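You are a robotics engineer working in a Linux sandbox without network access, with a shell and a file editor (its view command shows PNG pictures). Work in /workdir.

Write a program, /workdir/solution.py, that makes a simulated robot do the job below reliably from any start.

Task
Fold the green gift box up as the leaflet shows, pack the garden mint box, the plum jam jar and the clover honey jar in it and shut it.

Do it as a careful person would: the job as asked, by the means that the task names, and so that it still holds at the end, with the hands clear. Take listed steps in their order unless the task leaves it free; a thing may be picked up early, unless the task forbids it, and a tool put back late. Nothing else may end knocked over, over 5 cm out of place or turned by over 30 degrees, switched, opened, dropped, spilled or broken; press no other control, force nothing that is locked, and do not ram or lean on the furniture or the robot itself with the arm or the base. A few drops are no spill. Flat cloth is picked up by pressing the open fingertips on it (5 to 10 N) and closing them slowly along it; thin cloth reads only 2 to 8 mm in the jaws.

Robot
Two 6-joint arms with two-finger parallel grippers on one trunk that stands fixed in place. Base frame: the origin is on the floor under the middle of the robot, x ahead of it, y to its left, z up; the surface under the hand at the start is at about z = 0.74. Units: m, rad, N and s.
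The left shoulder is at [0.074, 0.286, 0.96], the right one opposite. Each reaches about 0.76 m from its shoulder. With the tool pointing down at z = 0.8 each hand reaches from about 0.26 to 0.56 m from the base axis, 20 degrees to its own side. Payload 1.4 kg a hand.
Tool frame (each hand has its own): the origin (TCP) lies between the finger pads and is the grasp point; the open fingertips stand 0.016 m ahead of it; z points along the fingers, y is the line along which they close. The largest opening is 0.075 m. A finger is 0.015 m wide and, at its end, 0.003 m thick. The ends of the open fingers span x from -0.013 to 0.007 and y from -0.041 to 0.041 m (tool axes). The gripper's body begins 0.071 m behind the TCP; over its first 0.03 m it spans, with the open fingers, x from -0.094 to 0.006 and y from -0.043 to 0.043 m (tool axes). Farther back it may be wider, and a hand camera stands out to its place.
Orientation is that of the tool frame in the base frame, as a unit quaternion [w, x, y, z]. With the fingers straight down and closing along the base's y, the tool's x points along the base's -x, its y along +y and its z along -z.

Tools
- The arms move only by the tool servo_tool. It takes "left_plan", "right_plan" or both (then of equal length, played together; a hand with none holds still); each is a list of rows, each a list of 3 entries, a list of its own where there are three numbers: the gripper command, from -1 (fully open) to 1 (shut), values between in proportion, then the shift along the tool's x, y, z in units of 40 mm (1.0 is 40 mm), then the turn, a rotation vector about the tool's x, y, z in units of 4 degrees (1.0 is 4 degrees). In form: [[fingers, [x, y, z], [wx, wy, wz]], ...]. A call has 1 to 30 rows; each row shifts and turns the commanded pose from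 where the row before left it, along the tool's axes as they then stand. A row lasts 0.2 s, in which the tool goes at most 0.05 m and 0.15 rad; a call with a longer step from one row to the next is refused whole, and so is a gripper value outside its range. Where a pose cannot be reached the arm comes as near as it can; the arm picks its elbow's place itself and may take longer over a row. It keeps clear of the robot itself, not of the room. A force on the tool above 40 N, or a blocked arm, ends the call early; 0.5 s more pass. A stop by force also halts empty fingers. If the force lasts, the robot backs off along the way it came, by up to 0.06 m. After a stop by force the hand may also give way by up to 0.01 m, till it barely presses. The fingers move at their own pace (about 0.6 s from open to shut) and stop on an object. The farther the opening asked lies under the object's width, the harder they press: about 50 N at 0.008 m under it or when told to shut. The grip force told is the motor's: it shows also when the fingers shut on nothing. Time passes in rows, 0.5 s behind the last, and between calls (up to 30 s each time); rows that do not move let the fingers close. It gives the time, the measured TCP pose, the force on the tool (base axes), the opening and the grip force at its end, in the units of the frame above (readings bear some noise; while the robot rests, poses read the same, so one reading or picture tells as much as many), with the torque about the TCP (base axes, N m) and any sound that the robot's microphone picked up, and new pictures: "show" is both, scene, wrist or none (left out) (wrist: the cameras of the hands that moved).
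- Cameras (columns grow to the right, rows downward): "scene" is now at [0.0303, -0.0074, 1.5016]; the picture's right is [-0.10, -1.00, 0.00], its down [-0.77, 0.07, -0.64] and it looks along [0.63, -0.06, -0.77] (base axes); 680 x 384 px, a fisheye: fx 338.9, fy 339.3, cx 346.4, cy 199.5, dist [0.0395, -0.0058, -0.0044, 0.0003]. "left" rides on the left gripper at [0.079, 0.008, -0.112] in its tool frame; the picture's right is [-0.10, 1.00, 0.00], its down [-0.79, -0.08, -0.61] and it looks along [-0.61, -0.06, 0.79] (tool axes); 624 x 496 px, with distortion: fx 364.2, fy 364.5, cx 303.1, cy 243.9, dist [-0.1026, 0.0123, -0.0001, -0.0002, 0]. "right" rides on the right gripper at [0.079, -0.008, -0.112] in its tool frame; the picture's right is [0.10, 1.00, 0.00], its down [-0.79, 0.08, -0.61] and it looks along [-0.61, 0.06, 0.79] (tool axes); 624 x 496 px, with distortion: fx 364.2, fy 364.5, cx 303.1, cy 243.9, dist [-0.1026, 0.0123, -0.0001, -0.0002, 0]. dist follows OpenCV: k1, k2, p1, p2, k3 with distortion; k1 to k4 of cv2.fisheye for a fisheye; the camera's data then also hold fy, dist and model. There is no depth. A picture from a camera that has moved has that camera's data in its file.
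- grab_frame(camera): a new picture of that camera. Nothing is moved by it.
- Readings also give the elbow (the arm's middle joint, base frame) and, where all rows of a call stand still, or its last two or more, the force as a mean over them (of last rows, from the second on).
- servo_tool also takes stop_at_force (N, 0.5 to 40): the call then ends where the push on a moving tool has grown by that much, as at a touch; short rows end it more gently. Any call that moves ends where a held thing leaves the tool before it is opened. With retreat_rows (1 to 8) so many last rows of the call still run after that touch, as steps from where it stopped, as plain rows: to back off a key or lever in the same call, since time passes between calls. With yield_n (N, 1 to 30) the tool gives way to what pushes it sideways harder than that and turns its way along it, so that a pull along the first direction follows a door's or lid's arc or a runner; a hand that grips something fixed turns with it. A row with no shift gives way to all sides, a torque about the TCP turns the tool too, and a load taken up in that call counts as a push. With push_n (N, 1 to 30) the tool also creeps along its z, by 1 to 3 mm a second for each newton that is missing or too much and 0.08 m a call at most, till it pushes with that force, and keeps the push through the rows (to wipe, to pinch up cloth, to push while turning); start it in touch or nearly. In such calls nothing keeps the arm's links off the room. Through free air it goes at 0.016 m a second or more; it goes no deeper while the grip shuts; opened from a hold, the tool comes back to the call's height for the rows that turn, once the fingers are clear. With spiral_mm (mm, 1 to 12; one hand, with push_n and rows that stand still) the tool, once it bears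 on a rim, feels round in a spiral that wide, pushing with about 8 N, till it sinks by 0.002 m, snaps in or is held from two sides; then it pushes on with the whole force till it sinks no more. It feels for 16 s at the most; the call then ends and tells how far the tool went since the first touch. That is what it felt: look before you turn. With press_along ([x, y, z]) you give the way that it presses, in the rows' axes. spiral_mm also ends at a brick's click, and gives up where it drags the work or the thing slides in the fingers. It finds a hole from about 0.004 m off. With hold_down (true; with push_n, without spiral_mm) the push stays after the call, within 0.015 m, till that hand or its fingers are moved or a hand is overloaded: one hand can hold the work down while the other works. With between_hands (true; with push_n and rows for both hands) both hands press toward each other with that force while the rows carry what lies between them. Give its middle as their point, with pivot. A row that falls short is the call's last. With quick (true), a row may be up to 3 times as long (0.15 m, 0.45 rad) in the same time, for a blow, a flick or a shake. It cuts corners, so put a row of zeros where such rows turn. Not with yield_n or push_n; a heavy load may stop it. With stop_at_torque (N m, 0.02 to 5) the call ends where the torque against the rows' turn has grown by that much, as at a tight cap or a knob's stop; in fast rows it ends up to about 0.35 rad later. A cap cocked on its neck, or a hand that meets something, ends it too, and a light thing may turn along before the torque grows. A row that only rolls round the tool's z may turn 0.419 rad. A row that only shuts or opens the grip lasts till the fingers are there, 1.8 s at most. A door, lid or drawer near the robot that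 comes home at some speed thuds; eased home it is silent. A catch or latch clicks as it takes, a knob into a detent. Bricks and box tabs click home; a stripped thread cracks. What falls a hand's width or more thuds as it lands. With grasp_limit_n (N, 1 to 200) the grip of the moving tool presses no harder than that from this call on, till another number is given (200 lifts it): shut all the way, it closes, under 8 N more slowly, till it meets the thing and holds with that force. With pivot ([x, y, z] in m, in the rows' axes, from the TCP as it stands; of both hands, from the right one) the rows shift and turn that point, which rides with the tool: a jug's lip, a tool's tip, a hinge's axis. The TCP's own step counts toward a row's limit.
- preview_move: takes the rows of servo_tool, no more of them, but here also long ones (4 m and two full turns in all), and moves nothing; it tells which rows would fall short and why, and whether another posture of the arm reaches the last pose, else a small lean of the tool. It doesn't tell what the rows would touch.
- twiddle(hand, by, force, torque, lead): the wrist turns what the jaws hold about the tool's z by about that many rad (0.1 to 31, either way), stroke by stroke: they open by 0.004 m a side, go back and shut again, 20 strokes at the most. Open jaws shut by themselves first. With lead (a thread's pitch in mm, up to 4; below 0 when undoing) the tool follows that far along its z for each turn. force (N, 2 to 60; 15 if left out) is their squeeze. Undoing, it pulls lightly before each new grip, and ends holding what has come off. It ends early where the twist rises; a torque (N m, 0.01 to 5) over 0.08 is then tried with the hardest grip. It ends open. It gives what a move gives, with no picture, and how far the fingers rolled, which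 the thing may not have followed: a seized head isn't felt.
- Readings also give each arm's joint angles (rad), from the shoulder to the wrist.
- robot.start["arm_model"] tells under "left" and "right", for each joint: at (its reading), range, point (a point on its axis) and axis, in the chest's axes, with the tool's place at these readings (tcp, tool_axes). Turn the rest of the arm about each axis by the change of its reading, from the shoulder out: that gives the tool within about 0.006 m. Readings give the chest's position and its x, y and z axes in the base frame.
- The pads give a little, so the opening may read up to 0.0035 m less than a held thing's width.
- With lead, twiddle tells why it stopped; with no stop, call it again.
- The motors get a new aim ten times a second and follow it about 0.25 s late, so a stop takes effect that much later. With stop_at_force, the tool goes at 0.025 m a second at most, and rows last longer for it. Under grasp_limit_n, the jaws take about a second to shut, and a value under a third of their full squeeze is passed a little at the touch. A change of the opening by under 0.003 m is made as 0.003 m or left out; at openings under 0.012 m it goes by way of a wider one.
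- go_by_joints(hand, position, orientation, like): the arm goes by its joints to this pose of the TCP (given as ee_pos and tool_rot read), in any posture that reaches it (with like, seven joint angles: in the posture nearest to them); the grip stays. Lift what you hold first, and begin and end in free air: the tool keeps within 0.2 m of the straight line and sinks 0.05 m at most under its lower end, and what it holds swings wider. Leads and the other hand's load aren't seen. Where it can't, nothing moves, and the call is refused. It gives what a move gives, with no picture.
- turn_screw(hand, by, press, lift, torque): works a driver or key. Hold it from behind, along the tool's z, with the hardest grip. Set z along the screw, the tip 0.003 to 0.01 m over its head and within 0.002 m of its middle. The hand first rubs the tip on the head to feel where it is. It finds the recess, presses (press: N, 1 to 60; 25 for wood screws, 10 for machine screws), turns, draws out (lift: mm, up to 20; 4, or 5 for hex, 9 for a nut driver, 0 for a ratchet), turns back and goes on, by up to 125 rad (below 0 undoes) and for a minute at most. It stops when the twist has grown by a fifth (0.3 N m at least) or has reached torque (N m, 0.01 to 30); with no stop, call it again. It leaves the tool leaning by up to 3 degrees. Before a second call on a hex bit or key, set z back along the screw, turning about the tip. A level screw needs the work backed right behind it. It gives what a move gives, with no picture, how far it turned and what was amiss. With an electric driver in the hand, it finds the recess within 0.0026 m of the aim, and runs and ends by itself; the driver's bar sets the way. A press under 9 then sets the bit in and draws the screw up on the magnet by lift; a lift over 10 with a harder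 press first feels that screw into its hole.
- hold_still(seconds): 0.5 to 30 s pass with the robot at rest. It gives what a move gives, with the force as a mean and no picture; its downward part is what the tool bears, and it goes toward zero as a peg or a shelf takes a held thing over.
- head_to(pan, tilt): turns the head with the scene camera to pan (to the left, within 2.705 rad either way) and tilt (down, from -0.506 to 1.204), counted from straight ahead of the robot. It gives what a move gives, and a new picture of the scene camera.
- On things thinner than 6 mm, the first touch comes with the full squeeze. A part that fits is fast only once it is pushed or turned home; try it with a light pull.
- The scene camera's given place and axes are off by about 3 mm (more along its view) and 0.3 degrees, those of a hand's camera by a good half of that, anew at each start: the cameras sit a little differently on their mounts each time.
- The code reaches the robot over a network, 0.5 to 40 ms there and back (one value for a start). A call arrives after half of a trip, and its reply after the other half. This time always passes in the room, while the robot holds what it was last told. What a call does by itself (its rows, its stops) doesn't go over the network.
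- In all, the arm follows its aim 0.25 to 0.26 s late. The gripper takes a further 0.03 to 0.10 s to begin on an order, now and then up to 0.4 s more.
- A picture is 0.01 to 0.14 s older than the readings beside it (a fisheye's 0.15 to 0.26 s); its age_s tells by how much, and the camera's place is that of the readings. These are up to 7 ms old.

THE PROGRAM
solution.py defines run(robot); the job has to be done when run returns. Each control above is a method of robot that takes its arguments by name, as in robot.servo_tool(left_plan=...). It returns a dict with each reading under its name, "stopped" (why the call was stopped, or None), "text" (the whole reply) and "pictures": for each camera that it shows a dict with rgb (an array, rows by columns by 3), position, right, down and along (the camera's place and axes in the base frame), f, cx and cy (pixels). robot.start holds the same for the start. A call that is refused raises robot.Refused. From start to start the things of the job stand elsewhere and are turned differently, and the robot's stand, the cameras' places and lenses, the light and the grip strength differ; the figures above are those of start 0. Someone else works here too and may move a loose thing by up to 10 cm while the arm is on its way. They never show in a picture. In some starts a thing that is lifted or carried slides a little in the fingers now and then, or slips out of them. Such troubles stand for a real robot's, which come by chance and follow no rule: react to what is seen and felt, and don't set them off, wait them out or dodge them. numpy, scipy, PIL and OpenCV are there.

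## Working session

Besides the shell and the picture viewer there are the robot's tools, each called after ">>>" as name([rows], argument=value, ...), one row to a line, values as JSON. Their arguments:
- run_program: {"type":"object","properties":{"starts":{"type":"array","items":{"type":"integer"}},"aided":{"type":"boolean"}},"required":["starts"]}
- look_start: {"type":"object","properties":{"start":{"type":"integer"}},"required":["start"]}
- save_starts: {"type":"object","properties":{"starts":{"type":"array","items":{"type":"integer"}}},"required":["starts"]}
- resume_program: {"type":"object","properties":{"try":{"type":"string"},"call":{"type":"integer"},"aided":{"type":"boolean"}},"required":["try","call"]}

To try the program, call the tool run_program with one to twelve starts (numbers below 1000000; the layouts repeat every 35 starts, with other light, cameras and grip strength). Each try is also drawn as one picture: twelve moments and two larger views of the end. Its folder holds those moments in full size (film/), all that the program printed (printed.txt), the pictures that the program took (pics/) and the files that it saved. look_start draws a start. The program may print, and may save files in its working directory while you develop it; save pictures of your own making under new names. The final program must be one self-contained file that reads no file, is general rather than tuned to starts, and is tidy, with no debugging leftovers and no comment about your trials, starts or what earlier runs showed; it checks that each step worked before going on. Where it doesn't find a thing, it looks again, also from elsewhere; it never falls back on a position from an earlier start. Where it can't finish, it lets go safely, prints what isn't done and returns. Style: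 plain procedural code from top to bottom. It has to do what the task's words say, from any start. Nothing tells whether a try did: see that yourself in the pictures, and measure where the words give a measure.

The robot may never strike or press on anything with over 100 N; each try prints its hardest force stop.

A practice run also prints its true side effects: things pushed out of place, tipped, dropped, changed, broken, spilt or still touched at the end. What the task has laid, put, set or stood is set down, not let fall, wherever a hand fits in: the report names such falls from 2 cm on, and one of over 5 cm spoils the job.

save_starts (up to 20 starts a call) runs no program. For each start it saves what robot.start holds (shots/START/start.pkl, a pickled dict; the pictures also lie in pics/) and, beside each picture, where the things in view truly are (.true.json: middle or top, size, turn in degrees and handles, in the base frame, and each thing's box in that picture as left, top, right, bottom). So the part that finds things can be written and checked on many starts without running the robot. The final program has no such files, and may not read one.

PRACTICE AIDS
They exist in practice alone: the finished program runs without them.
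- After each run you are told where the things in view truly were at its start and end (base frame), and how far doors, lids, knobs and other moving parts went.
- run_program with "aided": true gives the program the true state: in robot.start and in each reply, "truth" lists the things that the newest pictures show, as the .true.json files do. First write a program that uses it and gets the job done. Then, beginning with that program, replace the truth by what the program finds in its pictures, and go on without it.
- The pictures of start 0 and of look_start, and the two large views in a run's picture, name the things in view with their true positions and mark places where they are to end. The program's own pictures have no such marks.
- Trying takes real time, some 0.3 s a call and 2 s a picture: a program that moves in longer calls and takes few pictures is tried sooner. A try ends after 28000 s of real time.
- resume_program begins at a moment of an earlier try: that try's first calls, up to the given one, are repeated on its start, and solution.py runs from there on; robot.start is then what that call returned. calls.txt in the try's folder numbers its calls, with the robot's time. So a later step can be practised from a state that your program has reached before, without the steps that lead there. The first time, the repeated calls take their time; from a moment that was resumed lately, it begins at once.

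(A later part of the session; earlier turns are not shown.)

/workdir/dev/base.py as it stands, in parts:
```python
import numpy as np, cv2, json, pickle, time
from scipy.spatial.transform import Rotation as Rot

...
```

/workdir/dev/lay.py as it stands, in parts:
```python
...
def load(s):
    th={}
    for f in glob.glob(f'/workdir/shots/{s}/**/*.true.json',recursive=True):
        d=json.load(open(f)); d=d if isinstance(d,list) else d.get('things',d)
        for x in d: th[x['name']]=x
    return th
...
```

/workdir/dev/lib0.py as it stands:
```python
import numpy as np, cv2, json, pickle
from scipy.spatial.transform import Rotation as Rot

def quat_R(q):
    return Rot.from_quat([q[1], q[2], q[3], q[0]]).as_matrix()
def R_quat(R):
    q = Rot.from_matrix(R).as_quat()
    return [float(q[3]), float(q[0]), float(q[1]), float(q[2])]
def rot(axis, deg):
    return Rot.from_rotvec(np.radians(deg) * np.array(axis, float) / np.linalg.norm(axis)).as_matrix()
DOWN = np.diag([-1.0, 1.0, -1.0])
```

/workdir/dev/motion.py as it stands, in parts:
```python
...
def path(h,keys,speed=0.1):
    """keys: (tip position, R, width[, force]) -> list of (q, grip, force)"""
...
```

```bash
cd /workdir/dev; cat e9.py e10.py e11.py; cat blank0.py ba.py an4.py cam.py lay.py sh.py pr
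```

```text
def main(robot):
    cal5(); S['box']=(np.array([0.372,0.161,0.74]),Rz(np.radians(-84)))
    jump('right',B(260,-30,140),hand(-10,33)); jump('left',B(-40,-70,100),hand(180)); take(robot.hold_still(seconds=.5))
    h='left'; X=-35; d=7
    def pose(t,w,z=3,F=15,g=None,d=d):
        T=rv(V(-1,0,0)*np.radians(t))
        return (B(X,-59+d,z)+T@V(0,-1,0)*w/2,T@hand(180),w if g is None else g,[0,0,-F])
    def gap(th,t,d=d): return (d*np.cos(np.radians(t))+62.6*np.cos(np.radians(th-t))+1.5)/1000
    move(left=[pose(-3,.075,12,0)])
    move(left=[pose(-3,.075)],speed=0.03); where(h,'press')
    th=0
    for k in range(3):
        w=gap(th,0)
        move(left=[pose(-3 if k==0 else 0,w,g=w-0.015)],rest=3,kw=dict(grasp_limit_n=7)); where(h,'squeeze')
        move(left=[pose(t,gap(th+t,t),g=w-0.015) for t in range(0,45,4)],speed=0.06,rest=2); where(h,'tilt'); truth(('scene','right'))
        move(left=[pose(40,min(.075,w+0.012)),pose(0,min(.075,w+0.012))],speed=0.08,rest=2); where(h,'back'); th=truth(('scene','right'),'rel').get('F',th+17)
        if th<5: return
    move(left=[pose(0,gap(a,0)-0.002,d=d) for a in range(th,81,5)]+[pose(0,0.003,d=2,g=0)],speed=0.05,rest=3,kw=dict(grasp_limit_n=12)); where(h,'closed'); truth(('scene','right'))
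    move(left=[pose(t,0.003,d=2,g=0,F=8) for t in range(4,29,4)],speed=0.06,rest=2); where(h,'over'); truth(('scene','right'))
    move(left=[pose(0,0.003,d=2,g=0,F=3)],speed=0.06,rest=2,kw=dict(grasp_limit_n=200)); where(h,'up'); truth(('scene','right'),set_box=True)
    for z,t in ((20,0),(45,0),(70,0),(70,-15)):
        move(left=[pose(t,0.003,z=z,d=2,g=0,F=0)],speed=0.06,rest=2); where(h,'lift'); truth(('scene','right'))
    move(left=[pose(0,0.003,z=4,d=2,g=0,F=0)],speed=0.06,rest=2)
    move(left=[pose(0,0.05,z=6,d=25,F=0),pose(0,0.05,z=90,d=25,F=0)],speed=0.06,rest=2); truth(('scene','right','left'))
def main(robot):
    cal5(); S['box']=(np.array([0.383,0.161,0.74]),Rz(np.radians(-84)))
    RH=hand(-10,33); R=hand(180,20,0); X=-55
    jump('right',B(130,30,120),RH); jump('left',B(X,-110,110),R); take(robot.hold_still(seconds=.5))
    move(right=[(B(70,30,40),RH,0),(B(70,30,10),RH,0)],left=[(B(X,-115,90),R,0),(B(X,-115,60),R,0)])
    move(right=[(B(70,30,3),RH,0,[0,0,-20])],left=[(B(X,-115,40),R,0)],speed=0.04); where('right','hold'); where('left')
    def pt(a,r=48):
        c,s=np.cos(np.radians(a)),np.sin(np.radians(a))
        return B(X,-59-r*c-5*s,1.5+r*s-2*c)
    def key(a,f): return (pt(a),R,0,V(0,f*np.sin(np.radians(a)),f*np.cos(np.radians(a))))
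    a0=60; rest=63
    for top,wait in ((125,0),(125,10),(135,0),(145,0),(145,10),(160,0),(175,0)):
        move(left=[key(a,np.clip((a-rest)/10,0.1,5)) for a in list(range(a0,top,10))+[top]],speed=0.08,rest=1); truth(('right',),'top %d'%top)
        if wait: robot.hold_still(seconds=wait); truth(('right',),'waited')
        where('left')
        a0=top-75
        move(left=[key(a,0)[:3] for a in list(range(top,a0,-10))+[a0]],speed=0.12,rest=3); rest=truth(('right',),'rel').get('F',rest)
    move(left=[(pt(90)+V(-.02,-.02,.06),R,0)],right=[(B(70,30,3),RH,0),(B(100,30,90),RH,0)]); truth(('scene','right','left'),'away')
    robot.hold_still(seconds=20); truth(('right',),'later')
def main(robot):
    cal5()
    Rr=Rz(np.radians(90))@Ry(np.radians(-52))@DOWN
    jump('right',[0.40,-0.07,1.09],Rr)
    for i,(a,g) in enumerate(((0,-1),(0,1),(90,1),(90,-1))):
        jump('left',[0.40,0.09,0.90],Rz(np.radians(-a))@DOWN)
        send({'left':[(S['left']['qc'],g)]*5})
        take(robot.hold_still(seconds=.5)); robot.grab_frame(camera='right')
from lg import *
from scipy.optimize import least_squares
# right half outline, mm, counter-clockwise seen from above (x right, y back)
HALF=np.array([(10,-121),(94,-121),(125,-121),(147,-105),(147,-63),(98,-61),(98,-59),(161,-59),(168,-57),(230,-56),(230,56),(168,57),(161,59),(98,59),(98,61),(147,63),(147,105),(125,121),(94,122),(85,122),(100,130),(120,150),(133,175),(138,200),(125,222),(85,236),(80,236),(78,280),(65,293)],float)
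def full(half): return np.vstack([half,half[::-1]*[-1,1]])
def boxpose(t):
    return np.array([*t['centre'][:2],0.74]),Rz(np.radians(t['yaw']))
def ortho(p,bp,res=0.5,z=0.003,x0=-260,x1=260,y0=-140,y1=320):
    X,Y=np.meshgrid(np.arange(x0,x1,res),np.arange(y1,y0,-res))
    P=np.stack([X/1000,Y/1000,X*0+z],-1)@bp[1].T+bp[0]
    uv=project(p,P).astype(np.float32)
    return cv2.remap(p['rgb'],uv[...,0],uv[...,1],cv2.INTER_CUBIC),uv
def green(rgb):
    f=rgb.astype(np.float32)+8
    return np.log(f[...,1]/f[...,0])
def moved(p,x):
    c=dict(p); Q=Rot.from_rotvec(x[3:]).as_matrix()
    c['position']=p['position']+x[:3]
    for k in ('right','down','along'): c[k]=Q@p[k]
    return c
def samples(poly,step=4):
    P=[];N=[]
    for a,b in zip(poly,np.roll(poly,-1,0)):
        L=np.linalg.norm(b-a)
        if L<8: continue
        n=int(L/step); t=(np.arange(n)+0.5)/n
        t=t[(t*L>2)&((1-t)*L>2)]
        P+= [a+(b-a)*s for s in t]; N+=[np.array([(b-a)[1],-(b-a)[0]])/L]*len(t)
    return np.array(P),np.array(N)
def fitcam(p,bp,poly,mask,z=0.0025):
    P,N=samples(poly)
    W=np.c_[P/1000,np.full(len(P),z)]@bp[1].T+bp[0]; Nw=np.c_[N,N[:,0]*0]@bp[1].T
    g=cv2.GaussianBlur(green(p['rgb']),(0,0),0.8)
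    x=np.zeros(6)
    for rng in (45,35,25,15,8,5,4,3):
        c=moved(p,x); uv=project(c,W); n=project(c,W+Nw*0.001)-uv
        T=np.c_[-Nw[:,1],Nw[:,0],Nw[:,2]]; t=project(c,W+T*0.001)-uv; t/=np.linalg.norm(t,axis=1)[:,None]+1e-9
        nn=np.c_[t[:,1],-t[:,0]]; nn*=np.sign((nn*n).sum(1))[:,None]
        s=np.arange(-rng-2,rng+2.1,0.5)
        L=(uv[:,None]+nn[:,None]*s[None,:,None]).astype(np.float32)
        v=cv2.remap(g,L[...,0],L[...,1],cv2.INTER_LINEAR,borderValue=0)
        m=cv2.remap(mask,L[...,0],L[...,1],cv2.INTER_NEAREST,borderValue=0)
        d=(v[:,:-8]-v[:,8:])*(m[:,:-8]&m[:,8:])*(v[:,:-8]>0.15)*(v[:,8:]<0.05)
        d2=(v[:,3:-5]-v[:,5:-3])*(d>0.3)*np.exp(-(s[4:-4]/rng/1.5)**2)
        k=d2.argmax(1); ok=d2.max(1)>0.1
        ok&=((W-c['position'])@c['along']>0.05)
        tg=uv+nn*s[4:-4][k][:,None]
        def res(x): return ((project(moved(p,x),W[ok])-tg[ok])*nn[ok]).sum(1)
        x=least_squares(lambda x:np.r_[res(x),x[:3]/0.03,x[3:]/0.1],x,loss='cauchy',f_scale=max(1,rng/4),x_scale=[.01,.01,.01,.03,.03,.03]).x
    r=res(x)
    return x,np.median(np.abs(r)),ok.sum()
def gripmask(pics):
    st=np.array([p['rgb'].astype(np.float32) for p in pics])
    m=(np.percentile(st.max(3),85,axis=0)<95).astype(np.uint8)
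    return 1-cv2.dilate(cv2.morphologyEx(m,cv2.MORPH_CLOSE,np.ones((31,31))),np.ones((7,7)))
def process(run,poly):
    log=load(run)
    bp=boxpose([t for t in log[0][3]['truth'] if t['name']=='green gift box'][0])
    out=[]; last=None; prev=None
    for n,name,kw,r in log:
        if 'left_joint angles' in r: prev=last; last=r
        if name=='grab_frame': out.append(dict(h=kw['camera'],p=rgb(r['pictures'][kw['camera']]),r=last,prev=prev))
    for h in SIDE:
        mask=gripmask([o['p'] for o in out if o['h']==h])
        for o in out:
            if o['h']==h: o['mask']=mask; o['x'],o['err'],o['n']=fitcam(o['p'],bp,poly,mask)
    return bp,out
if __name__=='__main__':
    bp,out=process('005_start5',full(HALF))
    acc=0;wt=0
    for o in out:
        c=moved(o['p'],o['x']); im,uv=ortho(c,bp,res=0.33)
        m=cv2.remap(o['mask'],uv[...,0],uv[...,1],cv2.INTER_NEAREST,borderValue=0).astype(np.float32)
        w=m*np.abs(np.gradient(uv[...,0],axis=0)*np.gradient(uv[...,1],axis=1)-np.gradient(uv[...,0],axis=1)*np.gradient(uv[...,1],axis=0))**2*(o['err']<1.5)
        acc=acc+im*w[...,None]; wt=wt+w
    print(np.round([o['err'] for o in out],1))
    im=(acc/(wt[...,None]+1e-12)).astype(np.uint8)[:,:,::-1].copy()
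    cv2.imwrite('ortho.png',im)
    for x in range(-240,260,20): cv2.line(im,(int((x+260)/.33),0),(int((x+260)/.33),2000),(255,255,255) if x%100==0 else (90,90,90),1)
    for y in range(-120,320,20): cv2.line(im,(0,int((320-y)/.33)),(2000,int((320-y)/.33)),(255,255,255) if y%100==0 else (90,90,90),1)
    cv2.polylines(im,[np.int32(np.c_[(full(HALF)[:,0]+260)/.33,(320-full(HALF)[:,1])/.33])],True,(0,0,255),1)
    cv2.imwrite('t.png',im)
from blank1 import *
SLOT=[np.array([(87,y0),(87,y1),(92,y1),(92,y0)],float) for y0,y1 in ((19.5,44.5),(-44.5,-19.5))]
def edges(half,slot):
    A=[];B=[]
    for poly in [full(half)]+[s for s in slot]+[(s*[-1,1])[::-1] for s in slot]:
        A.append(poly);B.append(np.roll(poly,-1,0))
    return np.vstack(A),np.vstack(B)
def esamples(A,B,step=4):
    E=[];T=[]
    for i,(a,b) in enumerate(zip(A,B)):
        L=np.linalg.norm(b-a)
        if L<8 or (abs(a[1]-b[1])<3 and 60<abs(a[1])<65 and min(abs(a[0]),abs(b[0]))<100) or (a[0]*b[0]<0 and a[1]<0): continue
        n=int(L/step); t=(np.arange(n)+0.5)/n
        t=t[(t*L>2)&((1-t)*L>2)]
        for s in t:
            p=a+(b-a)*s
            if abs(p[0])>225 and 18<abs(p[1])<46: continue
            E.append(i);T.append(s)
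    return np.array(E),np.array(T)
def measure(c,bp,P,N,mask,rng=3):
    W=np.c_[P/1000,np.full(len(P),0.003)]@bp[1].T+bp[0]; Nw=np.c_[N,N[:,0]*0]@bp[1].T
    f=cv2.GaussianBlur(c['rgb'].astype(np.float32),(0,0),0.5)
    g=f[...,1]-f[...,0]
    uv=project(c,W); n=project(c,W+Nw*0.001)-uv
    T=np.c_[-Nw[:,1],Nw[:,0],Nw[:,2]]; t=project(c,W+T*0.001)-uv; t/=np.linalg.norm(t,axis=1)[:,None]+1e-9
    nn=np.c_[t[:,1],-t[:,0]]; nn*=np.sign((nn*n).sum(1))[:,None]
    s=np.arange(-rng-1.5,rng+1.6,0.25)
    L=(uv[:,None]+nn[:,None]*s[None,:,None]).astype(np.float32)
    v=sum(cv2.remap(g,L[...,0]+t[:,:1].astype(np.float32)*k,L[...,1]+t[:,1:].astype(np.float32)*k,cv2.INTER_LINEAR) for k in (-1,0,1))/3
    m=cv2.remap(mask,L[...,0],L[...,1],cv2.INTER_NEAREST,borderValue=0).min(1)>0
    hi=v[:,:4].mean(1); lo=v[:,-4:].mean(1)
    view=c['position']-W; view/=np.linalg.norm(view,axis=1)[:,None]
    facing=(view*Nw).sum(1)
    lev=(hi+lo)/2
    off=s[0]+0.25*((np.clip((v-lo[:,None])/(hi-lo+1e-6)[:,None],-0.1,1.1)).sum(1)-0.5)
    # a side that faces the camera shows as a dark band: count it by its share
    side=((project(c,W-[0,0,0.003])-uv)*nn).sum(1)
    off-=np.where(side>0,side*np.clip((8-lo)/(hi-lo+1e-6),0,1),0)
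    ok=m&(hi>20)&(lo<-8)&((W-c['position'])@c['along']>0.05)&(np.abs(off)<rng)&(side<2.5)
    return ok,uv+nn*off[:,None],nn
def PN(half,slot,E,T):
    A,B=edges(half,slot); d=(B-A)[E]
    return A[E]+d*T[:,None],np.c_[d[:,1],-d[:,0]]/np.linalg.norm(d,axis=1)[:,None]
if __name__=='__main__':
    res=pickle.load(open('cal.pkl','rb'))
    half=HALF.copy(); slot=[s.copy() for s in SLOT]
    E,T=esamples(*edges(half,slot))
    for it in range(5):
        P,N=PN(half,slot,E,T); A,B=edges(half,slot)
        rows=[]
        for run,(bp,out) in res.items():
            W=np.c_[P/1000,np.full(len(P),0.003)]@bp[1].T+bp[0]; Nw=np.c_[N,N[:,0]*0]@bp[1].T
            for o in out:
                for k in range(2):
                    ok,tg,nn=measure(moved(o['p'],o['x']),bp,P,N,o['mask'],rng=4 if it==0 else 2.5)
                    f=lambda x:((project(moved(o['p'],x),W[ok])-tg[ok])*nn[ok]).sum(1)
                    sol=least_squares(lambda x:np.r_[f(x),x[:3]/0.1,x[3:]/0.3],o['x'],loss='cauchy',f_scale=0.5,x_scale=[.01,.01,.01,.03,.03,.03]); o['x']=sol.x
                o['meas']=(W[ok],tg[ok],nn[ok]); o['err']=np.median(np.abs(f(o['x']))); o['n']=ok.sum()
                c=moved(o['p'],o['x']); gain=((project(c,W[ok]+Nw[ok]*0.001)-project(c,W[ok]))*nn[ok]).sum(1)
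                if o['err']<0.4: rows.append(np.c_[np.nonzero(ok)[0],f(o['x']),gain])
        rows=np.vstack(rows); idx=rows[:,0].astype(int)
        def g(x):
            h=half+x[:half.size].reshape(-1,2); sl=[s+[x[-4],x[-3]*np.sign(s[0,1])]+(s-s.mean(0))*x[-2:]*0.1 for s in slot]
            return h,sl
        def rr(x):
            P2,_=PN(*g(x),E,T); return np.r_[rows[:,1]+((P2-P)*N).sum(1)[idx]*rows[:,2],x*0.7]
        x=least_squares(rr,np.zeros(half.size+4),loss='soft_l1',f_scale=0.3).x
        half,slot=g(x); print(it,np.median(np.abs(rows[:,1])),np.abs(x).max())
    print(half.round(1).tolist(),[s.round(1).tolist() for s in slot])
    print(np.round([o['err'] for r in res.values() for o in r[1]],2))
    pickle.dump(res,open('cal2.pkl','wb'))
from an3 import *
import copy
half=np.array([[10.0, -121.3], [94, -121.6], [124.2, -118.5], [147.7, -104.8], [147.7, -64.0], [98.0, -62.5], [98.0, -61.5], [160.0, -61.5], [160.0, -57], [227.9, -54], [228.0, 54], [160.0, 57], [160.0, 61.5], [98.0, 61.5], [98.0, 62.5], [148.2, 64.0], [148.3, 105.6], [123.4, 119.5], [97.2, 121.2], [84.7, 125.4], [103.5, 132.3], [116.7, 143.0], [130.3, 160.1], [139.5, 176.2], [139.3, 212.7], [84.6, 232.3], [81.3, 236.0], [80.8, 277.7], [75.3, 288.1], [64.6, 294.1]])
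slot=[np.array(s) for s in [[[86.9, 19.5], [86.9, 44.5], [92.4, 44.5], [92.4, 19.5]], [[86.9, -44.5], [86.9, -19.5], [92.4, -19.5], [92.4, -44.5]]]]
E,T=esamples(*edges(half,slot))
terms=['off','comp','back','gsign','base','mount','lens']
sizes=dict(off=6,comp=6,back=6,mount=6,base=6,gsign=6,lens=4)
sig=dict(off=0.05,comp=0.01,back=0.005,mount=np.r_[[0.002]*3,[0.003]*3],base=np.r_[[0.008]*3,0.01,0.01,0.01],gsign=0.005,lens=np.array([2,2,2,0.005]))
def un(x):
    d={};i=0
    for t in terms: d[t]=x[i:i+sizes[t]]*sig[t]; i+=sizes[t]
    return d
def cam(o,d):
    h=o['h']
    q=o['q']+d['off']+d['comp']*o['g']+d['back']*o['s']+d['gsign']*np.tanh(o['g']/0.1)
    p,R=fk(h,q); b=np.array([0.06,0.3*SIDE[h],0.9])
    Q=rv(d['base'][3:]); c=camat(o,Q@(p-b)+b+d['base'][:3],Q@R,d['mount'])
    c['f']=c['f']+d['lens'][0];c['fy']=c['fy']+d['lens'][0];c['cx']=c['cx']+d['lens'][1];c['cy']=c['cy']+d['lens'][2];c['dist']=c['dist']+[d['lens'][3],0,0,0,0]
    return c
sets=[]
for run,(bp,out) in res.items():
    for h in SIDE:
        os=[o for o in out if o['h']==h]
        for o in os:
            o['q']=joints(h,o['r'][h+'_joint angles']); o['fk']=fk(h,o['q']); o['g']=gravity(h,o['q']); o['s']=np.sign(o['q']-joints(h,o['prev'][h+'_joint angles'])); o['c']=moved(o['p'],o['x'])
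        sets.append(dict(bp=bp,os=os,x=np.zeros(40),h=h))
for it in range(6):
    P,N=PN(half,slot,E,T)
    dP=[]
    def g(x):
        return half+x[:half.size].reshape(-1,2),[s+[x[-4],x[-3]*np.sign(s[0,1])]+(s-s.mean(0))*x[-2:]*0.1 for s in slot]
    n=half.size+4
    D=np.array([((PN(*g(np.eye(n)[i]*1e-3),E,T)[0]-P)*N).sum(1)*1e3 for i in range(n)]).T
    H=np.eye(n+160)*1.0; H[:n,:n]*=0.5; b=np.zeros(n+160); allr=[]
    for k,st in enumerate(sets):
        bp=st['bp']; W=np.c_[P/1000,np.full(len(P),0.003)]@bp[1].T+bp[0]; Nw=np.c_[N,N[:,0]*0]@bp[1].T
        sl=slice(n+40*k,n+40*k+40); b[sl]+=st['x']
        for o in st['os']:
            ok,tg,nn=measure(o['c'],bp,P,N,o['mask'],rng=4 if it<3 else 3)
            f=lambda x,W=W:((project(cam(o,un(x)),W[ok])-tg[ok])*nn[ok]).sum(1)
            r=f(st['x']); J=np.zeros((len(r),n+160))
            J[:,sl]=np.array([(f(st['x']+1e-4*e)-r)/1e-4 for e in np.eye(40)]).T
            J[:,:n]=(f(st['x'],W+Nw*0.001)-r)[:,None]*D[ok]*(it>1)
            w=0.3/(1+(r/(20 if it==0 else 2 if it==1 else 1))**2)
            H+=J.T@(J*w[:,None]); b+=J.T@(r*w); allr.append(r)
    dx=-np.linalg.solve(H,b)
    half,slot=g(dx[:n])
    for k,st in enumerate(sets):
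        st['x']+=dx[n+40*k:n+40*k+40]
        if it>0:
            for o in st['os']: o['c']=cam(o,un(st['x']))
    print(it,np.median(np.abs(np.concatenate(allr))),np.abs(dx[:n]).max())
print(half.round(1).tolist(),[s.round(1).tolist() for s in slot])
for st in sets:
    d=un(st['x']); print(st['h'])
    for t in terms: print('    ',t,d[t] if t=='lens' else np.degrees(d[t]).round(2) if t not in('mount','base') else np.r_[d[t][:3]*1000,np.degrees(d[t][3:])].round(2))
import numpy as np, cv2
def project(c, P):
    P=np.asarray(P,float)
    Rm=np.array([c['right'],c['down'],c['along']],float)
    q=(P-np.asarray(c['position']))@Rm.T
    d=np.asarray(c['dist'])
    if c['model']=='fisheye':
        r=np.hypot(q[...,0],q[...,1])+1e-12
        t=np.arctan2(r,q[...,2]); t2=t*t
        s=t*(1+t2*(d[0]+t2*(d[1]+t2*(d[2]+t2*d[3]))))/r
        x,y=q[...,0]*s,q[...,1]*s
    else:
        z=np.maximum(q[...,2],1e-3)
        a,b=q[...,0]/z,q[...,1]/z
        r2=a*a+b*b
        k=1+r2*(d[0]+r2*(d[1]+r2*d[4]))
        x=a*k+2*d[2]*a*b+d[3]*(r2+2*a*a); y=b*k+d[2]*(r2+2*b*b)+2*d[3]*a*b
    return np.stack([c['f']*x+c['cx'],c['fy']*y+c['cy']],-1)
def topview(c,z=0.74,x0=0.0,x1=1.1,y0=-0.7,y1=0.9,res=0.002):
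    xs=np.arange(x1,x0,-res); ys=np.arange(y1,y0,-res)
    X,Y=np.meshgrid(xs,ys,indexing='ij')
    uv=project(c,np.stack([X,Y,X*0+z],-1)).astype(np.float32)
    return cv2.remap(c['rgb'],uv[...,0],uv[...,1],cv2.INTER_LINEAR)
import json,glob,numpy as np,cv2
OUT=[(0,-121.6),(95,-121),(125,-117),(149.4,-104),(149.4,-64),(160,-61.5),(228.5,-53),(228.5,53),(160,61.5),(149.4,64),(149.4,104),(125,117),(95,121),(118,141),(140.5,174),(140.5,210),(87,230),(82,277),(64,292.7)]
OUT=np.array(OUT+[(-x,y) for x,y in OUT[::-1]])/1000
def load(s):
    th={}
    for f in glob.glob(f'/workdir/shots/{s}/**/*.true.json',recursive=True):
        d=json.load(open(f)); d=d if isinstance(d,list) else d.get('things',d)
        for x in d: th[x['name']]=x
    return th
def R2(a): a=np.radians(a); return np.array([[np.cos(a),-np.sin(a)],[np.sin(a),np.cos(a)]])
if __name__=='__main__':
    ims=[]
    for s in range(35):
        th=load(s); im=np.full((200,270,3),255,np.uint8)
        P=lambda p:np.round(np.c_[150-np.atleast_2d(p)[:,1]*210,200-np.atleast_2d(p)[:,0]*210]).astype(np.int32)
        b=th.get('green gift box')
        if s==0: print(th.keys()); print({k:v for k,v in th.items() if 'tray' in k or 'leaf' in k or k=='green gift box'})
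        if b: cv2.fillPoly(im,[P(OUT@R2(b['yaw']).T+b['centre'][:2])],(120,200,120)); cv2.polylines(im,[P(np.array([[-.098,-.059],[.098,-.059],[.098,.059],[-.098,.059]])@R2(b['yaw']).T+b['centre'][:2])],1,(0,90,0))
        for k,v in th.items():
            if 'tray' in k or 'leaf' in k:
                c=v.get('centre') or v.get('top'); z=np.array(v['size'][:2])/2
                cv2.polylines(im,[P((np.array([[-1,-1],[1,-1],[1,1],[-1,1]])*z)@R2(v['yaw']).T+c[:2])],1,(0,0,200))
        for y in(.3,-.3): cv2.circle(im,tuple(int(v) for v in P([.06,y])[0]),5,(0,0,0),-1)
        cv2.circle(im,tuple(int(v) for v in P([.06,-.3])[0]),int(.6*210),(200,200,200))
        cv2.putText(im,str(s),(4,16),0,0.55,(0,0,0),1); cv2.rectangle(im,(0,0),(269,199),(150,150,150)); ims.append(im)
    cv2.imwrite('t.png',np.vstack([np.hstack(ims[i:i+7]) for i in range(0,35,7)]))
import sys,glob,cv2,numpy as np,os,re
# usage: sh.py run cam cols scale [first last]
run=sorted(glob.glob('/workdir/runs/'+sys.argv[1]+'*'))[-1]
cams=sys.argv[2].split(','); n=int(sys.argv[3]); k=float(sys.argv[4])
fs=sorted([f for f in glob.glob(run+'/pics/*.png') if any(f.endswith(c+'.png') for c in cams)],key=lambda f:int(os.path.basename(f).split('_')[0]))
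num=lambda f:int(os.path.basename(f).split('_')[0])
if len(sys.argv)>5:
    if ',' in sys.argv[5]: fs=[f for f in fs if str(num(f)) in sys.argv[5].split(',')]
    else: fs=[f for f in fs if int(sys.argv[5])<=num(f)<=int(sys.argv[6])]
ims=[]
for f in fs:
    im=cv2.imread(f)
    if 'scene' in f:
        x,y,w=[int(v) for v in os.environ.get('CROP','160,90,370').split(',')]
        im=cv2.resize(im[y:y+int(w*496/624),x:x+w],(624,496),interpolation=cv2.INTER_CUBIC)
    else: im=im[::-1,::-1]
    im=cv2.resize((255*(im/255.)**0.75).astype(np.uint8),None,fx=k,fy=k,interpolation=cv2.INTER_AREA if k<1 else cv2.INTER_CUBIC)
    cv2.putText(im,os.path.basename(f)[:-4],(4,16),0,0.55,(0,255,255),1); ims.append(im)
while len(ims)%n: ims.append(ims[0]*0)
cv2.imwrite('/workdir/dev/t.jpg',np.vstack([np.hstack(ims[i:i+n]) for i in range(0,len(ims),n)]))
#!/bin/sh
for d in $(ls -d /workdir/runs/$1*); do echo "== $d"; grep -v '^\.\.\.\.' $d/out.txt | sed -E 's/ [A-Za-z]+=-?0\b//g; s/  */ /g; s/\[ /[/g; s/ \]/]/g' | cut -c1-${W:-220}; done
```

View /workdir/start0/pics/000_scene.png

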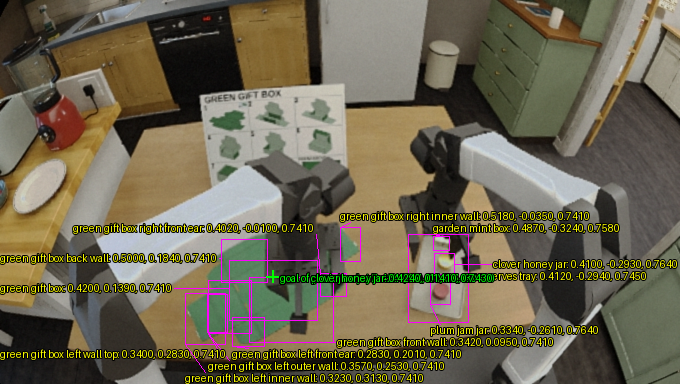

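```bash
cd /workdir/dev; mkdir -p old; mv an*.py e[0-9]*.py m?.jpg mont*.py lib0.py old/ ; cp motion.py base.py old/; 
cat > arm.py <<'EOF'
import numpy as np
import cv2
from scipy.spatial.transform import Rotation

# ---------------------------------------------------------------- geometry

def turn(axis, degrees):
    return Rotation.from_rotvec(np.radians(degrees) * np.array(axis, float)).as_matrix()
def from_vector(v):
    return cv2.Rodrigues(np.asarray(v, float))[0]
def to_vector(R):
    return Rotation.from_matrix(R).as_rotvec()
def rx(a):
    return np.array([[1, 0, 0], [0, np.cos(a), -np.sin(a)], [0, np.sin(a), np.cos(a)]])
def ry(a):
    return np.array([[np.cos(a), 0, np.sin(a)], [0, 1, 0], [-np.sin(a), 0, np.cos(a)]])
def rz(a):
    return np.array([[np.cos(a), -np.sin(a), 0], [np.sin(a), np.cos(a), 0], [0, 0, 1]])
def cos(degrees):
    return np.cos(np.radians(degrees))
def sin(degrees):
    return np.sin(np.radians(degrees))
def vec(*v):
    return np.array(v, float)

# ---------------------------------------------------------------- arms
SIDE = {'left': 1, 'right': -1}
Q_LOW = vec(-2.58, -1.535, 0.035, -1.535, -1.535, -2.059)
Q_HIGH = vec(2.58, 2.059, 3.054, 1.535, 1.535, 2.059)
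STIFFNESS = vec(80, 80, 80, 20, 10, 10)
FLANGE = vec(0.044, 0, 0.1663)
TIP = vec(0, 0, 0.016)
S = {}

def shoulder(h):
    return vec(0.06, 0.3 * SIDE[h], 0.96)
def frames(h, q):
    R = rz(q[0])
    points, axes = [shoulder(h)], [R[:, 2]]
    p = points[0] + R @ [0.02, 0, 0]
    for j, link in ((1, [0, 0, 0.264]), (2, [-0.06, 0, 0.245]), (3, [0, 0, 0.074])):
        points.append(p); axes.append(R[:, 1])
        R = R @ ry(q[j]); p = p + R @ link
    points += [p, p]
    axes.append(R[:, 0]); R = R @ rx(q[4]); axes.append(R[:, 2])
    return np.array(points), np.array(axes), R @ rz(q[5])
def fk(h, q):
    points, _, R = frames(h, q)
    return points[5] + R @ FLANGE, R
def ik(h, p, R):
    w = p - R @ FLANGE - shoulder(h)
    q1 = np.arctan2(w[1], w[0])
    M = rz(-q1) @ R
    phi = np.arctan2(M[0, 2], M[2, 2]) % (2 * np.pi)
    r, z = np.hypot(w[0], w[1]) - 0.02 - 0.074 * np.sin(phi), w[2] - 0.074 * np.cos(phi)
    a, b = 0.264, np.hypot(0.06, 0.245)
    c = (r * r + z * z - a * a - b * b) / (2 * a * b)
    e = np.arccos(np.clip(c, -1, 1))
    q2 = np.arctan2(r, z) - np.arctan2(b * np.sin(e), a + b * np.cos(e))
    q3 = e + np.arctan2(0.06, 0.245)
    q = vec(q1, q2, q3, phi - q2 - q3, np.arcsin(np.clip(-M[1, 2], -1, 1)), np.arctan2(M[1, 0], M[1, 1]))
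    return q, min(np.min(q - Q_LOW), np.min(Q_HIGH - q), (1 - c) * 3)
def gravity(h, q):
    P, A, R = frames(h, q)
    centres = np.array([(P[1] + P[2]) / 2, (P[2] + P[3]) / 2, (P[3] + P[5]) / 2, P[5], P[5] + R @ [0.005, 0, 0.09]])
    weights = vec(1.47, 0.98, 0.47, 0.4, 0.55) * 9.81
    torque = np.zeros(6)
    for j in range(1, 6):
        d = weights[j - 1:] @ (centres[j - 1:] - P[j])
        torque[j] = d[0] * A[j, 1] - d[1] * A[j, 0]
    return torque
def joint_error(h, q, cal):
    g = gravity(h, q)
    return cal['offset'] + cal['sag'] * g + cal['play'] * np.tanh(g / 0.1)
def true_pose(h, q, cal=None):
    cal = cal or S[h]['cal']
    p, R = fk(h, q + joint_error(h, q, cal))
    Q = from_vector(cal['mount'][3:])
    return Q @ (p - shoulder(h)) + shoulder(h) + cal['mount'][:3], Q @ R
def reading_for(h, p, R):
    cal = S[h]['cal']
    Q = from_vector(cal['mount'][3:])
    q, margin = ik(h, Q.T @ (p - shoulder(h) - cal['mount'][:3]) + shoulder(h), Q.T @ R)
    q = q - joint_error(h, q, cal)
    return q, min(margin + 0.03, np.min(q - Q_LOW), np.min(Q_HIGH - q))
def friction(h, q):
    g = gravity(h, q)[1]
    return vec(0.55, 0.6 + 0.18 * abs(g), 1.39, 0.43, 0.19, 0.16) / STIFFNESS, vec(0, -0.04 * g, -0.19, 0, 0, 0) / STIFFNESS
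def read(reply):
    for h in SIDE:
        a, s = reply[h + '_joint angles'], -SIDE[h]
        S[h]['q'] = vec(s * a[0], a[1], a[3], a[4], s * (a[5] - np.pi / 2), s * a[6])
        S[h]['force'] = vec(*reply.get(h + '_mean force', reply[h + '_wrist_force']))
        S[h]['width'] = reply[h + '_width'] * 1000
        S[h]['grip'] = reply[h + '_gripper_force']
    S['reply'] = reply
    return reply

# ---------------------------------------------------------------- poses in the box's frame (mm)
def world(p):
    return S['box'][0] + S['box'][1] @ np.asarray(p, float) / 1000
def local(p):
    return (np.asarray(p) - S['box'][0]) @ S['box'][1] * 1000
def hand(camera, toward=0, lean=0):
    """fingers down, the camera toward one azimuth, then leaned over toward another"""
    return turn([-sin(toward), cos(toward), 0], lean) @ rz(np.radians(camera)) @ np.diag([1.0, -1, -1])
def pose(p, R, width=None, force=(0, 0, 0)):
    Q = S['box'][1]
    return world(p), Q @ R, width, Q @ vec(*force)
def tip(h):
    p, R = true_pose(h, S[h]['q'])
    return p + R @ TIP, R
def target(h, p, R):
    q, margin = reading_for(h, p - R @ TIP, R)
    if margin < 0:
        print('UNREACHABLE', h, local(p).round(), q.round(2))
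    return q

def send(plans, **options):
    n = max(len(plan) for plan in plans.values())
    for i in range(0, n, 30):
        rows = {}
        for h, plan in plans.items():
            p, R = fk(h, S[h]['command'])
            rows[h + '_plan'] = []
            for q, width in (plan + [plan[-1]] * n)[i:min(n, i + 30)]:
                p2, R2 = fk(h, q)
                rows[h + '_plan'].append([float(np.clip(1 - width / 37.5, -1, 1)), (R.T @ (p2 - p) / 0.04).tolist(), (to_vector(R.T @ R2) / np.radians(4)).tolist()])
                p, R = p2, R2
                S[h]['command'], S[h]['opening'] = q, width
        reply = read(S['robot'].servo_tool(**rows, **options))
        if reply['stopped'] or 'out of reach' in reply['text']:
            raise RuntimeError(str(reply['stopped']) + ' '.join(l for l in reply['text'].split('\n') if 'reach' in l))
def steps(h, q0, q1, width):
    """rows that take the command from q0 to q1, none longer than a row may be"""
    n = 1
    while True:
        qs = [q0 + (q1 - q0) * i / n for i in range(n + 1)]
        ps = [fk(h, q) for q in qs]
        over = max(max(np.linalg.norm(a[0] - b[0]) / 0.047, np.linalg.norm(to_vector(a[1].T @ b[1])) / 0.143) for a, b in zip(ps, ps[1:]))
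        if over <= 1:
            return [(q, width) for q in qs[1:]]
        n = int(np.ceil(n * over))
def plan(h, keys, speed):
    arm = S[h]
    p0, R0, w0, F0 = arm['aim']
    command, at, rows = arm['command'], arm['q'].copy(), []
    for p, R, w, F in keys:
        w = w0 if w is None else w
        v = to_vector(R0.T @ R)
        n = int(np.ceil(max(1, np.linalg.norm(p - p0) * 5000 / speed, np.linalg.norm(v) / min(0.11, speed / 800), np.linalg.norm(F - F0) / 5)))
        for t in np.arange(1, n + 1) / n:
            point, force = p0 + (p - p0) * t, F0 + (F - F0) * t
            q = target(h, point, R0 @ from_vector(v * t))
            if force.any():
                arm['way'], at = np.tanh((q - arm['target']) / 0.008), q
            else:
                moves = np.abs(q - at) > 0.002
                way = np.where(moves, np.sign(q - at), arm['way'])
                arm['trim'] = np.where(way == arm['way'], arm['trim'] * 0.9, 0)
                arm['way'], at = way, np.where(moves, q, at)
            arm['target'] = q
            P, A, _ = frames(h, q)
            dead, bias = friction(h, q)
            new = np.clip(q + arm['way'] * dead + bias + arm['trim'] + np.cross(A, point - P) @ force / STIFFNESS, Q_LOW, Q_HIGH)
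            rows += steps(h, command, new, w if w == 0 else w0 + (w - w0) * t)
            command = new
        p0, R0, w0, F0 = p, R, w, F
    arm['aim'] = p0, R0, w0, F0
    return rows
def move(h, keys, speed=120, rest=1, **options):
    rows = plan(h, keys, speed)
    send({h: rows + rows[-1:] * rest}, **options)
def move_both(left, right, speed=120, rest=1, **options):
    plans = {'left': plan('left', left, speed), 'right': plan('right', right, speed)}
    n = max(len(rows) for rows in plans.values()) + rest
    send({h: rows + rows[-1:] * (n - len(rows)) for h, rows in plans.items()}, **options)
def travel(h, key):
    arm = S[h]
    p, R, w, F = key
    w = arm['opening'] if w is None else w
    q = target(h, p, R)
    arm.update(aim=(p, R, w, F), target=q, way=np.sign(q - arm['q']), trim=np.zeros(6))
    dead, bias = friction(h, q)
    rows = steps(h, arm['command'], np.clip(q + arm['way'] * dead + bias, Q_LOW, Q_HIGH), w)
    send({h: rows + rows[-1:]})
def settle(h, within=1.5):
    arm = S[h]
    for _ in range(3):
        if np.linalg.norm(tip(h)[0] - arm['aim'][0]) * 1000 < within:
            return
        error = arm['target'] - arm['q']
        way = np.where(np.abs(error) > 0.0015, np.sign(error), arm['way'])
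        arm['trim'] = np.clip(np.where(way == arm['way'], arm['trim'] + error, 0), -0.02, 0.02)
        arm['way'] = way
        dead, bias = friction(h, arm['target'])
        send({h: steps(h, arm['command'], np.clip(arm['target'] + way * dead + bias + arm['trim'], Q_LOW, Q_HIGH), arm['opening']) * 2})
def wait(seconds):
    read(S['robot'].hold_still(seconds=seconds))
def begin(robot):
    S.update(robot=robot, left={}, right={})
    read(robot.start)
    for h in SIDE:
        S[h].update(command=S[h]['q'], target=S[h]['q'], opening=75, way=np.zeros(6), trim=np.zeros(6),
                    cal=dict(offset=np.zeros(6), sag=np.zeros(6), play=np.zeros(6), mount=np.zeros(6)))
        S[h]['aim'] = (*tip(h), 75, np.zeros(3))
EOF
cat > dbg.py <<'EOF'

# ======== development only
import pickle, sys, traceback, re
np.set_printoptions(suppress=True,linewidth=200)
class Log:
    def __init__(s, robot):
        s.r = robot; s.start = robot.start; s.Refused = robot.Refused; s.log = []; s.n = 0
        s.keep('start', {}, robot.start)
    def keep(s, name, kw, r):
        d = {k: v for k, v in r.items() if k != 'pictures'}
        d['pictures'] = {c: {k: (v if k != 'rgb' else cv2.imencode('.jpg', v[:, :, ::-1], [1, 97])[1]) for k, v in p.items()} for c, p in (r.get('pictures') or {}).items()}
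        s.log.append((s.n, name, kw, d))
    def __getattr__(s, name):
        def f(**kw):
            s.n += 1
            r = getattr(s.r, name)(**kw)
            s.keep(name, kw, r)
            return r
        return f
def where(h,t=''):
    p,R=tip(h); Q=S['box'][1]
    print(t,h[0],local(p).round(1),'aim',local(S[h]['aim'][0]).round(),'F',(S[h]['force']@Q).round(),'w',round(S[h]['width'],1),S[h]['grip'],*[l[:90] for l in S['reply']['text'].split('\n') if 'ound' in l])
SHORT={'front wall':'F','back wall':'B','lid':'lid','tuck flap':'tuck'}
def truth(cams=('scene',),t='',set_box=False):
    th={}
    for c in cams:
        r=S['robot'].grab_frame(camera=c)
        for x in r.get('truth',[]): th[x['name'].replace('green gift box','').strip()]=x
    a={SHORT.get(k,''.join(w[0] for w in k.split())):round(v['now']) for k,v in th.items() if 'now' in v}
    b=th.get('')
    print('  T',t,'#%d'%S['robot'].n,b and (b['centre'],b['yaw'],b['tilt']),' '.join('%s=%d'%kv for kv in sorted(a.items())))
    if set_box and b: S['box']=(np.array([*b['centre'][:2],0.74]),rz(np.radians(b['yaw'])))
    return a
def cal5(x=0.372,y=0.161,yaw=-84):
    D=np.radians
    def mk(off,comp,gs,base):
        r=D(base[3:]); return dict(offset=D(off),sag=D(comp),play=D(gs),mount=np.r_[np.array(base[:3])/1000+np.cross(r,[0,0,.06]),r])
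    S['left']['cal']=mk([0.14,-0.54,0.25,-0.84,1.15,1.69],[0,.07,-.1,.34,-.14,.17],[0,-.01,0,.13,.11,.42],[-4.4,.8,-1.5,.36,-.63,.01])
    S['right']['cal']=mk([.6,.43,-.33,2.91,2.8,.2],[0,.03,.08,.4,.88,.08],[0,0,0,.05,.04,.19],[10.3,1.8,-.58,.52,-.36,.02])
    S['box']=(np.array([x,y,0.74]),rz(np.radians(yaw)))
def jump(h,key):
    p,R,w,F=key; q=target(h,p,R); p2,R2=fk(h,q); k=Rotation.from_matrix(R2).as_quat()
    read(S['robot'].go_by_joints(hand=h,position=p2.tolist(),orientation=[k[3],k[0],k[1],k[2]]))
    w=(75 if S[h]['width']>30 else 0) if w is None else w
    S[h].update(command=q,target=q,aim=(p,R,w,F),opening=w)
def mark(name):
    """keep the state for a resume after this call"""
    S.setdefault('marks',{})[name]=pickle.dumps({k:v for k,v in S.items() if k not in('robot','reply','marks')})
    print('MARK',name,S['robot'].n+S.get('n0',0))
def run(robot):
    robot=Log(robot)
    begin(robot)
    if 'RESUME' in globals():
        S.update(pickle.loads(RESUME)); S['n0']=N0
    old=sys.stdout; sys.stdout=open('out.txt','w')
    try: main(robot)
    except Exception: traceback.print_exc(file=sys.stdout); traceback.print_exc(file=old)
    finally:
        pickle.dump(robot.log,open('log.pkl','wb')); pickle.dump(S.get('marks',{}),open('marks.pkl','wb')); sys.stdout.close(); sys.stdout=old
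EOF
cat > mk <<'EOF'
#!/usr/bin/env python3
# mk exp.py [RUN MARK]
import sys,os,glob,pickle,re
os.chdir('/workdir/dev')
src=''.join(open(f).read() for f in ['arm.py','vis.py','fold.py','dbg.py',sys.argv[1]] if os.path.exists(f))
if len(sys.argv)>2:
    run=sorted(glob.glob('/workdir/runs/'+sys.argv[2]+'*'))[-1]
    n=int(re.findall(r'MARK %s (\d+)'%sys.argv[3],open(run+'/out.txt').read())[-1])
    src+='\nRESUME=%r\nN0=%d\n'%(pickle.load(open(run+'/marks.pkl','rb'))[sys.argv[3]],n)
    print('resume',os.path.basename(run),n)
open('/workdir/solution.py','w').write(src); compile(src,'s','exec')
os.system('python3 chk.py')
EOF
cat > chk.py <<'EOF'
# dry run of an experiment against an ideal robot
import sys,numpy as np
src=open('/workdir/solution.py').read(); G={}; exec(src,G)
import pickle
class Fake:
    Refused=Exception
    def __init__(s,st):
        s.start=dict(pickle.load(open(f'/workdir/shots/{st}/start.pkl','rb'))); s.start['pictures']={}; s.d=dict(s.start); s.t=0; s.near=[]
    def put(s,h,q):
        k=-G['SIDE'][h]; s.d[h+'_joint angles']=[k*q[0],q[1],0,q[2],q[3],k*q[4]+np.pi/2,k*q[5]]
        p,R=G['fk'](h,q); b=p+R@[-.044,0,-.13]
        if p[0]<0.255 or b[0]<0.24: s.near.append((h[0],round(p[0],2),round(b[0],2),round(b[1],2)))
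    def go_by_joints(s,hand,position,orientation):
        o=orientation; q,m=G['ik'](hand,np.array(position),G['Rotation'].from_quat([*o[1:],o[0]]).as_matrix()); s.put(hand,q); s.t+=1.2
        return dict(s.d)
    def servo_tool(s,**k):
        for h in('left','right'):
            if h+'_plan' in k: s.put(h,G['S'][h]['target']); n=len(k[h+'_plan']); s.d[h+'_width']=max(G['S'][h]['opening'],0)/1000 or (0.065 if k.get('grasp_limit_n',200)<50 else 0)
        s.t+=n*.2+.5
        return dict(s.d)
    def __getattr__(s,n): return lambda **k:dict(s.d)
r=Fake(5); G['run'](r); print('sim time',round(r.t),'near body',[tuple(map(str,x)) for x in r.near[:6]])
L=[l for l in open('out.txt') if 'UNREACH' in l or 'Error' in l or 'File' in l]
print(''.join(L[::max(1,len(L)//8)]),end='')
EOF
cat > fold.py <<'EOF'

# ---------------------------------------------------------------- folding
def pinch(h, crease, out, camera, tilt, inside=7):
    o = vec(cos(out), sin(out), 0)
    def key(d, angle, z=3, gap=75, width=75, press=0):
        T = turn([-o[1], o[0], 0], -angle)
        return pose(vec(*crease, z) - o * d + T @ o * gap / 2, T @ hand(camera), width, (0, 0, -press))
    travel(h, key(inside, -3, 70))
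    move(h, [key(inside, -3, 14)])
    settle(h); where(h,'hover')
    move(h, [key(inside, -3, press=15)], speed=30); where(h,'press')
    d = 37.5 - (local(tip(h)[0]) - vec(*crease, 0)) @ o
    move(h, [key(d, -3, width=0, press=15)], rest=5, grasp_limit_n=6); where(h,'squeeze')
    gap = S[h]['width']
    move(h, [key(d, a, gap=gap - 2 * sin(a), width=0, press=15) for a in np.linspace(2, tilt, 10)], speed=60, rest=2); where(h,'tilt')
    truth(('scene',))
    wait(4)
    move(h, [key(d, a, gap=gap, width=0, press=15) for a in np.linspace(tilt, tilt * 0.5, 4)], speed=80, rest=0)
    move(h, [key(d, tilt * 0.5, press=8)], rest=2, grasp_limit_n=200)
    move(h, [key(d, tilt * 0.4, 25), key(d, 0, 90)])
EOF
cat > e12.py <<'EOF'
def main(robot):
    cal5()
    jump('right',pose((260,-30,160),hand(-10,-10,33))); jump('left',pose((-110,60,120),hand(-90),75)); wait(.5)
    pinch('left',(-108,59),90,180,58); truth(('scene','left'),'rel',True)
    mark('a')
EOF
./mk e12.py
```

```text
sim time 20 near body []
```

```bash
cd /workdir/dev; sed -i 's/(-108,59),90,180,58/(-112,59),90,180,58,9/' e12.py; ./mk e12.py
```

```text
sim time 20 near body []
```

>>> resume_program(try="011_start5", call=10, aided=true)

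```text
start 5: the program ran to its end; ended at 37 s after 15 calls; force stops 0; side effects: none; picture: runs/018_start5/film.png
truly, at the start (base frame, m): green gift box middle [0.359, 0.138, 0.741], turned -82.0 degrees; garden mint box middle [0.359, -0.195, 0.758], turned 62.0 degrees; green gift box inside top [0.363, 0.138, 0.743], turned -82.0 degrees; plum jam jar middle [0.505, -0.274, 0.764], turned 62.0 degrees; clover honey jar middle [0.432, -0.234, 0.764], turned 62.0 degrees; green gift box front wall middle [0.27, 0.125, 0.741], turned to 0.0 degrees (shut 90.0, open 0.0); green gift box right front ear middle [0.288, 0.005, 0.741], turned to -0.0 degrees (shut 90.0, open 0.0); green gift box right outer wall middle [0.378, 0.009, 0.741], turned to -0.0 degrees (shut 90.0, open 0.0); green gift box right wall top middle [0.383, -0.026, 0.741], turned to 0.0 degrees (shut 90.0, open 0.0); green gift box back wall middle [0.449, 0.151, 0.741], turned to -0.0 degrees (shut 90.0, open 0.0); preserves tray middle [0.43, -0.233, 0.745], turned 62.0 degrees; green gift box right back ear middle [0.465, 0.03, 0.741], turned to 0.0 degrees (shut 90.0, open 0.0); green gift box right inner wall middle [0.388, -0.06, 0.741], turned to 0.0 degrees (shut 90.0, open 0.0); green gift box left front ear middle [0.253, 0.245, 0.741], turned to -0.0 degrees (shut 90.0, open 0.0); green gift box left outer wall middle [0.34, 0.266, 0.741], turned to -0.0 degrees (shut 90.0, open 0.0); green gift box left back ear middle [0.43, 0.27, 0.741], turned to 0.0 degrees (shut 90.0, open 0.0)
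truly, at the end (base frame, m): green gift box middle [0.376, 0.158, 0.741], turned -84.0 degrees; garden mint box middle [0.359, -0.195, 0.758], turned 62.0 degrees; green gift box inside top [0.38, 0.158, 0.743], turned -84.0 degrees; plum jam jar middle [0.505, -0.274, 0.764], turned 62.0 degrees; clover honey jar middle [0.432, -0.234, 0.764], turned 62.0 degrees; green gift box left back ear middle [0.451, 0.288, 0.742], turned to 0.0 degrees (shut 90.0, open 0.0); green gift box left outer wall middle [0.362, 0.287, 0.742], turned to 0.0 degrees (shut 90.0, open 0.0); green gift box left lid wing middle [0.543, 0.287, 0.742], turned to 0.0 degrees (shut 90.0, open 0.0); green gift box left wall top middle [0.358, 0.322, 0.742], turned to 0.1 degrees (shut 90.0, open 0.0); green gift box back wall middle [0.466, 0.168, 0.741], turned to -0.0 degrees (shut 90.0, open 0.0); green gift box left inner wall middle [0.354, 0.356, 0.742], turned to 0.0 degrees (shut 90.0, open 0.0); green gift box lid middle [0.554, 0.177, 0.742], turned to 0.0 degrees (shut 90.0, open 0.0); green gift box right inner wall middle [0.398, -0.04, 0.742], turned to -0.0 degrees (shut 90.0, open 0.0); green gift box left front ear middle [0.274, 0.269, 0.742], turned to 0.0 degrees (shut 90.0, open 0.0); green gift box right wall top middle [0.394, -0.006, 0.742], turned to 0.0 degrees (shut 90.0, open 0.0); preserves tray middle [0.43, -0.233, 0.745], turned 62.0 degrees
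truly, parts that move: green gift box front wall turns from 90 (shut) to 0 (open) degrees: 0 at the start, 0 to 0 on the way, 0 at the end; green gift box right front ear turns from 90 (shut) to 0 (open) degrees: -0 at the start, -0 to -0 on the way, 0 at the end; green gift box right outer wall turns from 90 (shut) to 0 (open) degrees: -0 at the start, -0 to -0 on the way, 0 at the end; green gift box right wall top turns from 90 (shut) to 0 (open) degrees: 0 at the start, 0 to 0 on the way, 0 at the end; green gift box back wall turns from 90 (shut) to 0 (open) degrees: -0 at the start, -0 to -0 on the way, -0 at the end; green gift box right back ear turns from 90 (shut) to 0 (open) degrees: 0 at the start, 0 to 0 on the way, 0 at the end; green gift box right inner wall turns from 90 (shut) to 0 (open) degrees: 0 at the start, 0 to 0 on the way, -0 at the end; green gift box left front ear turns from 90 (shut) to 0 (open) degrees: -0 at the start, -0 to -0 on the way, 0 at the end
```

```bash
cd /workdir/dev; ./pr 018; python3 sh.py 018 scene,left 3 0.6
```

```text
== /workdir/runs/018_start5
hover l [-111.7 87.5 10.8] aim [-112. 87. 12.] F [-0. 0. 1.] w 75.0 0.1
press l [-112.5 87.1 1.7] aim [-112. 87. 1.] F [-0. -2. 17.] w 74.8 0.0
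squeeze l [-111.9 88.8 1.2] aim [-112. 87. 1.] F [0. 1. 14.] w 66.6 4.1
tilt l [-112.7 46.4 0.8] aim [-112. 67. 31.] F [-0. 3. 5.] w 0.0 41.8
 T #9 ([0.37, 0.159, 0.742], -84.0, 0)
 T rel #15 ([0.376, 0.158, 0.741], -84.0, 0)
MARK a 15
```

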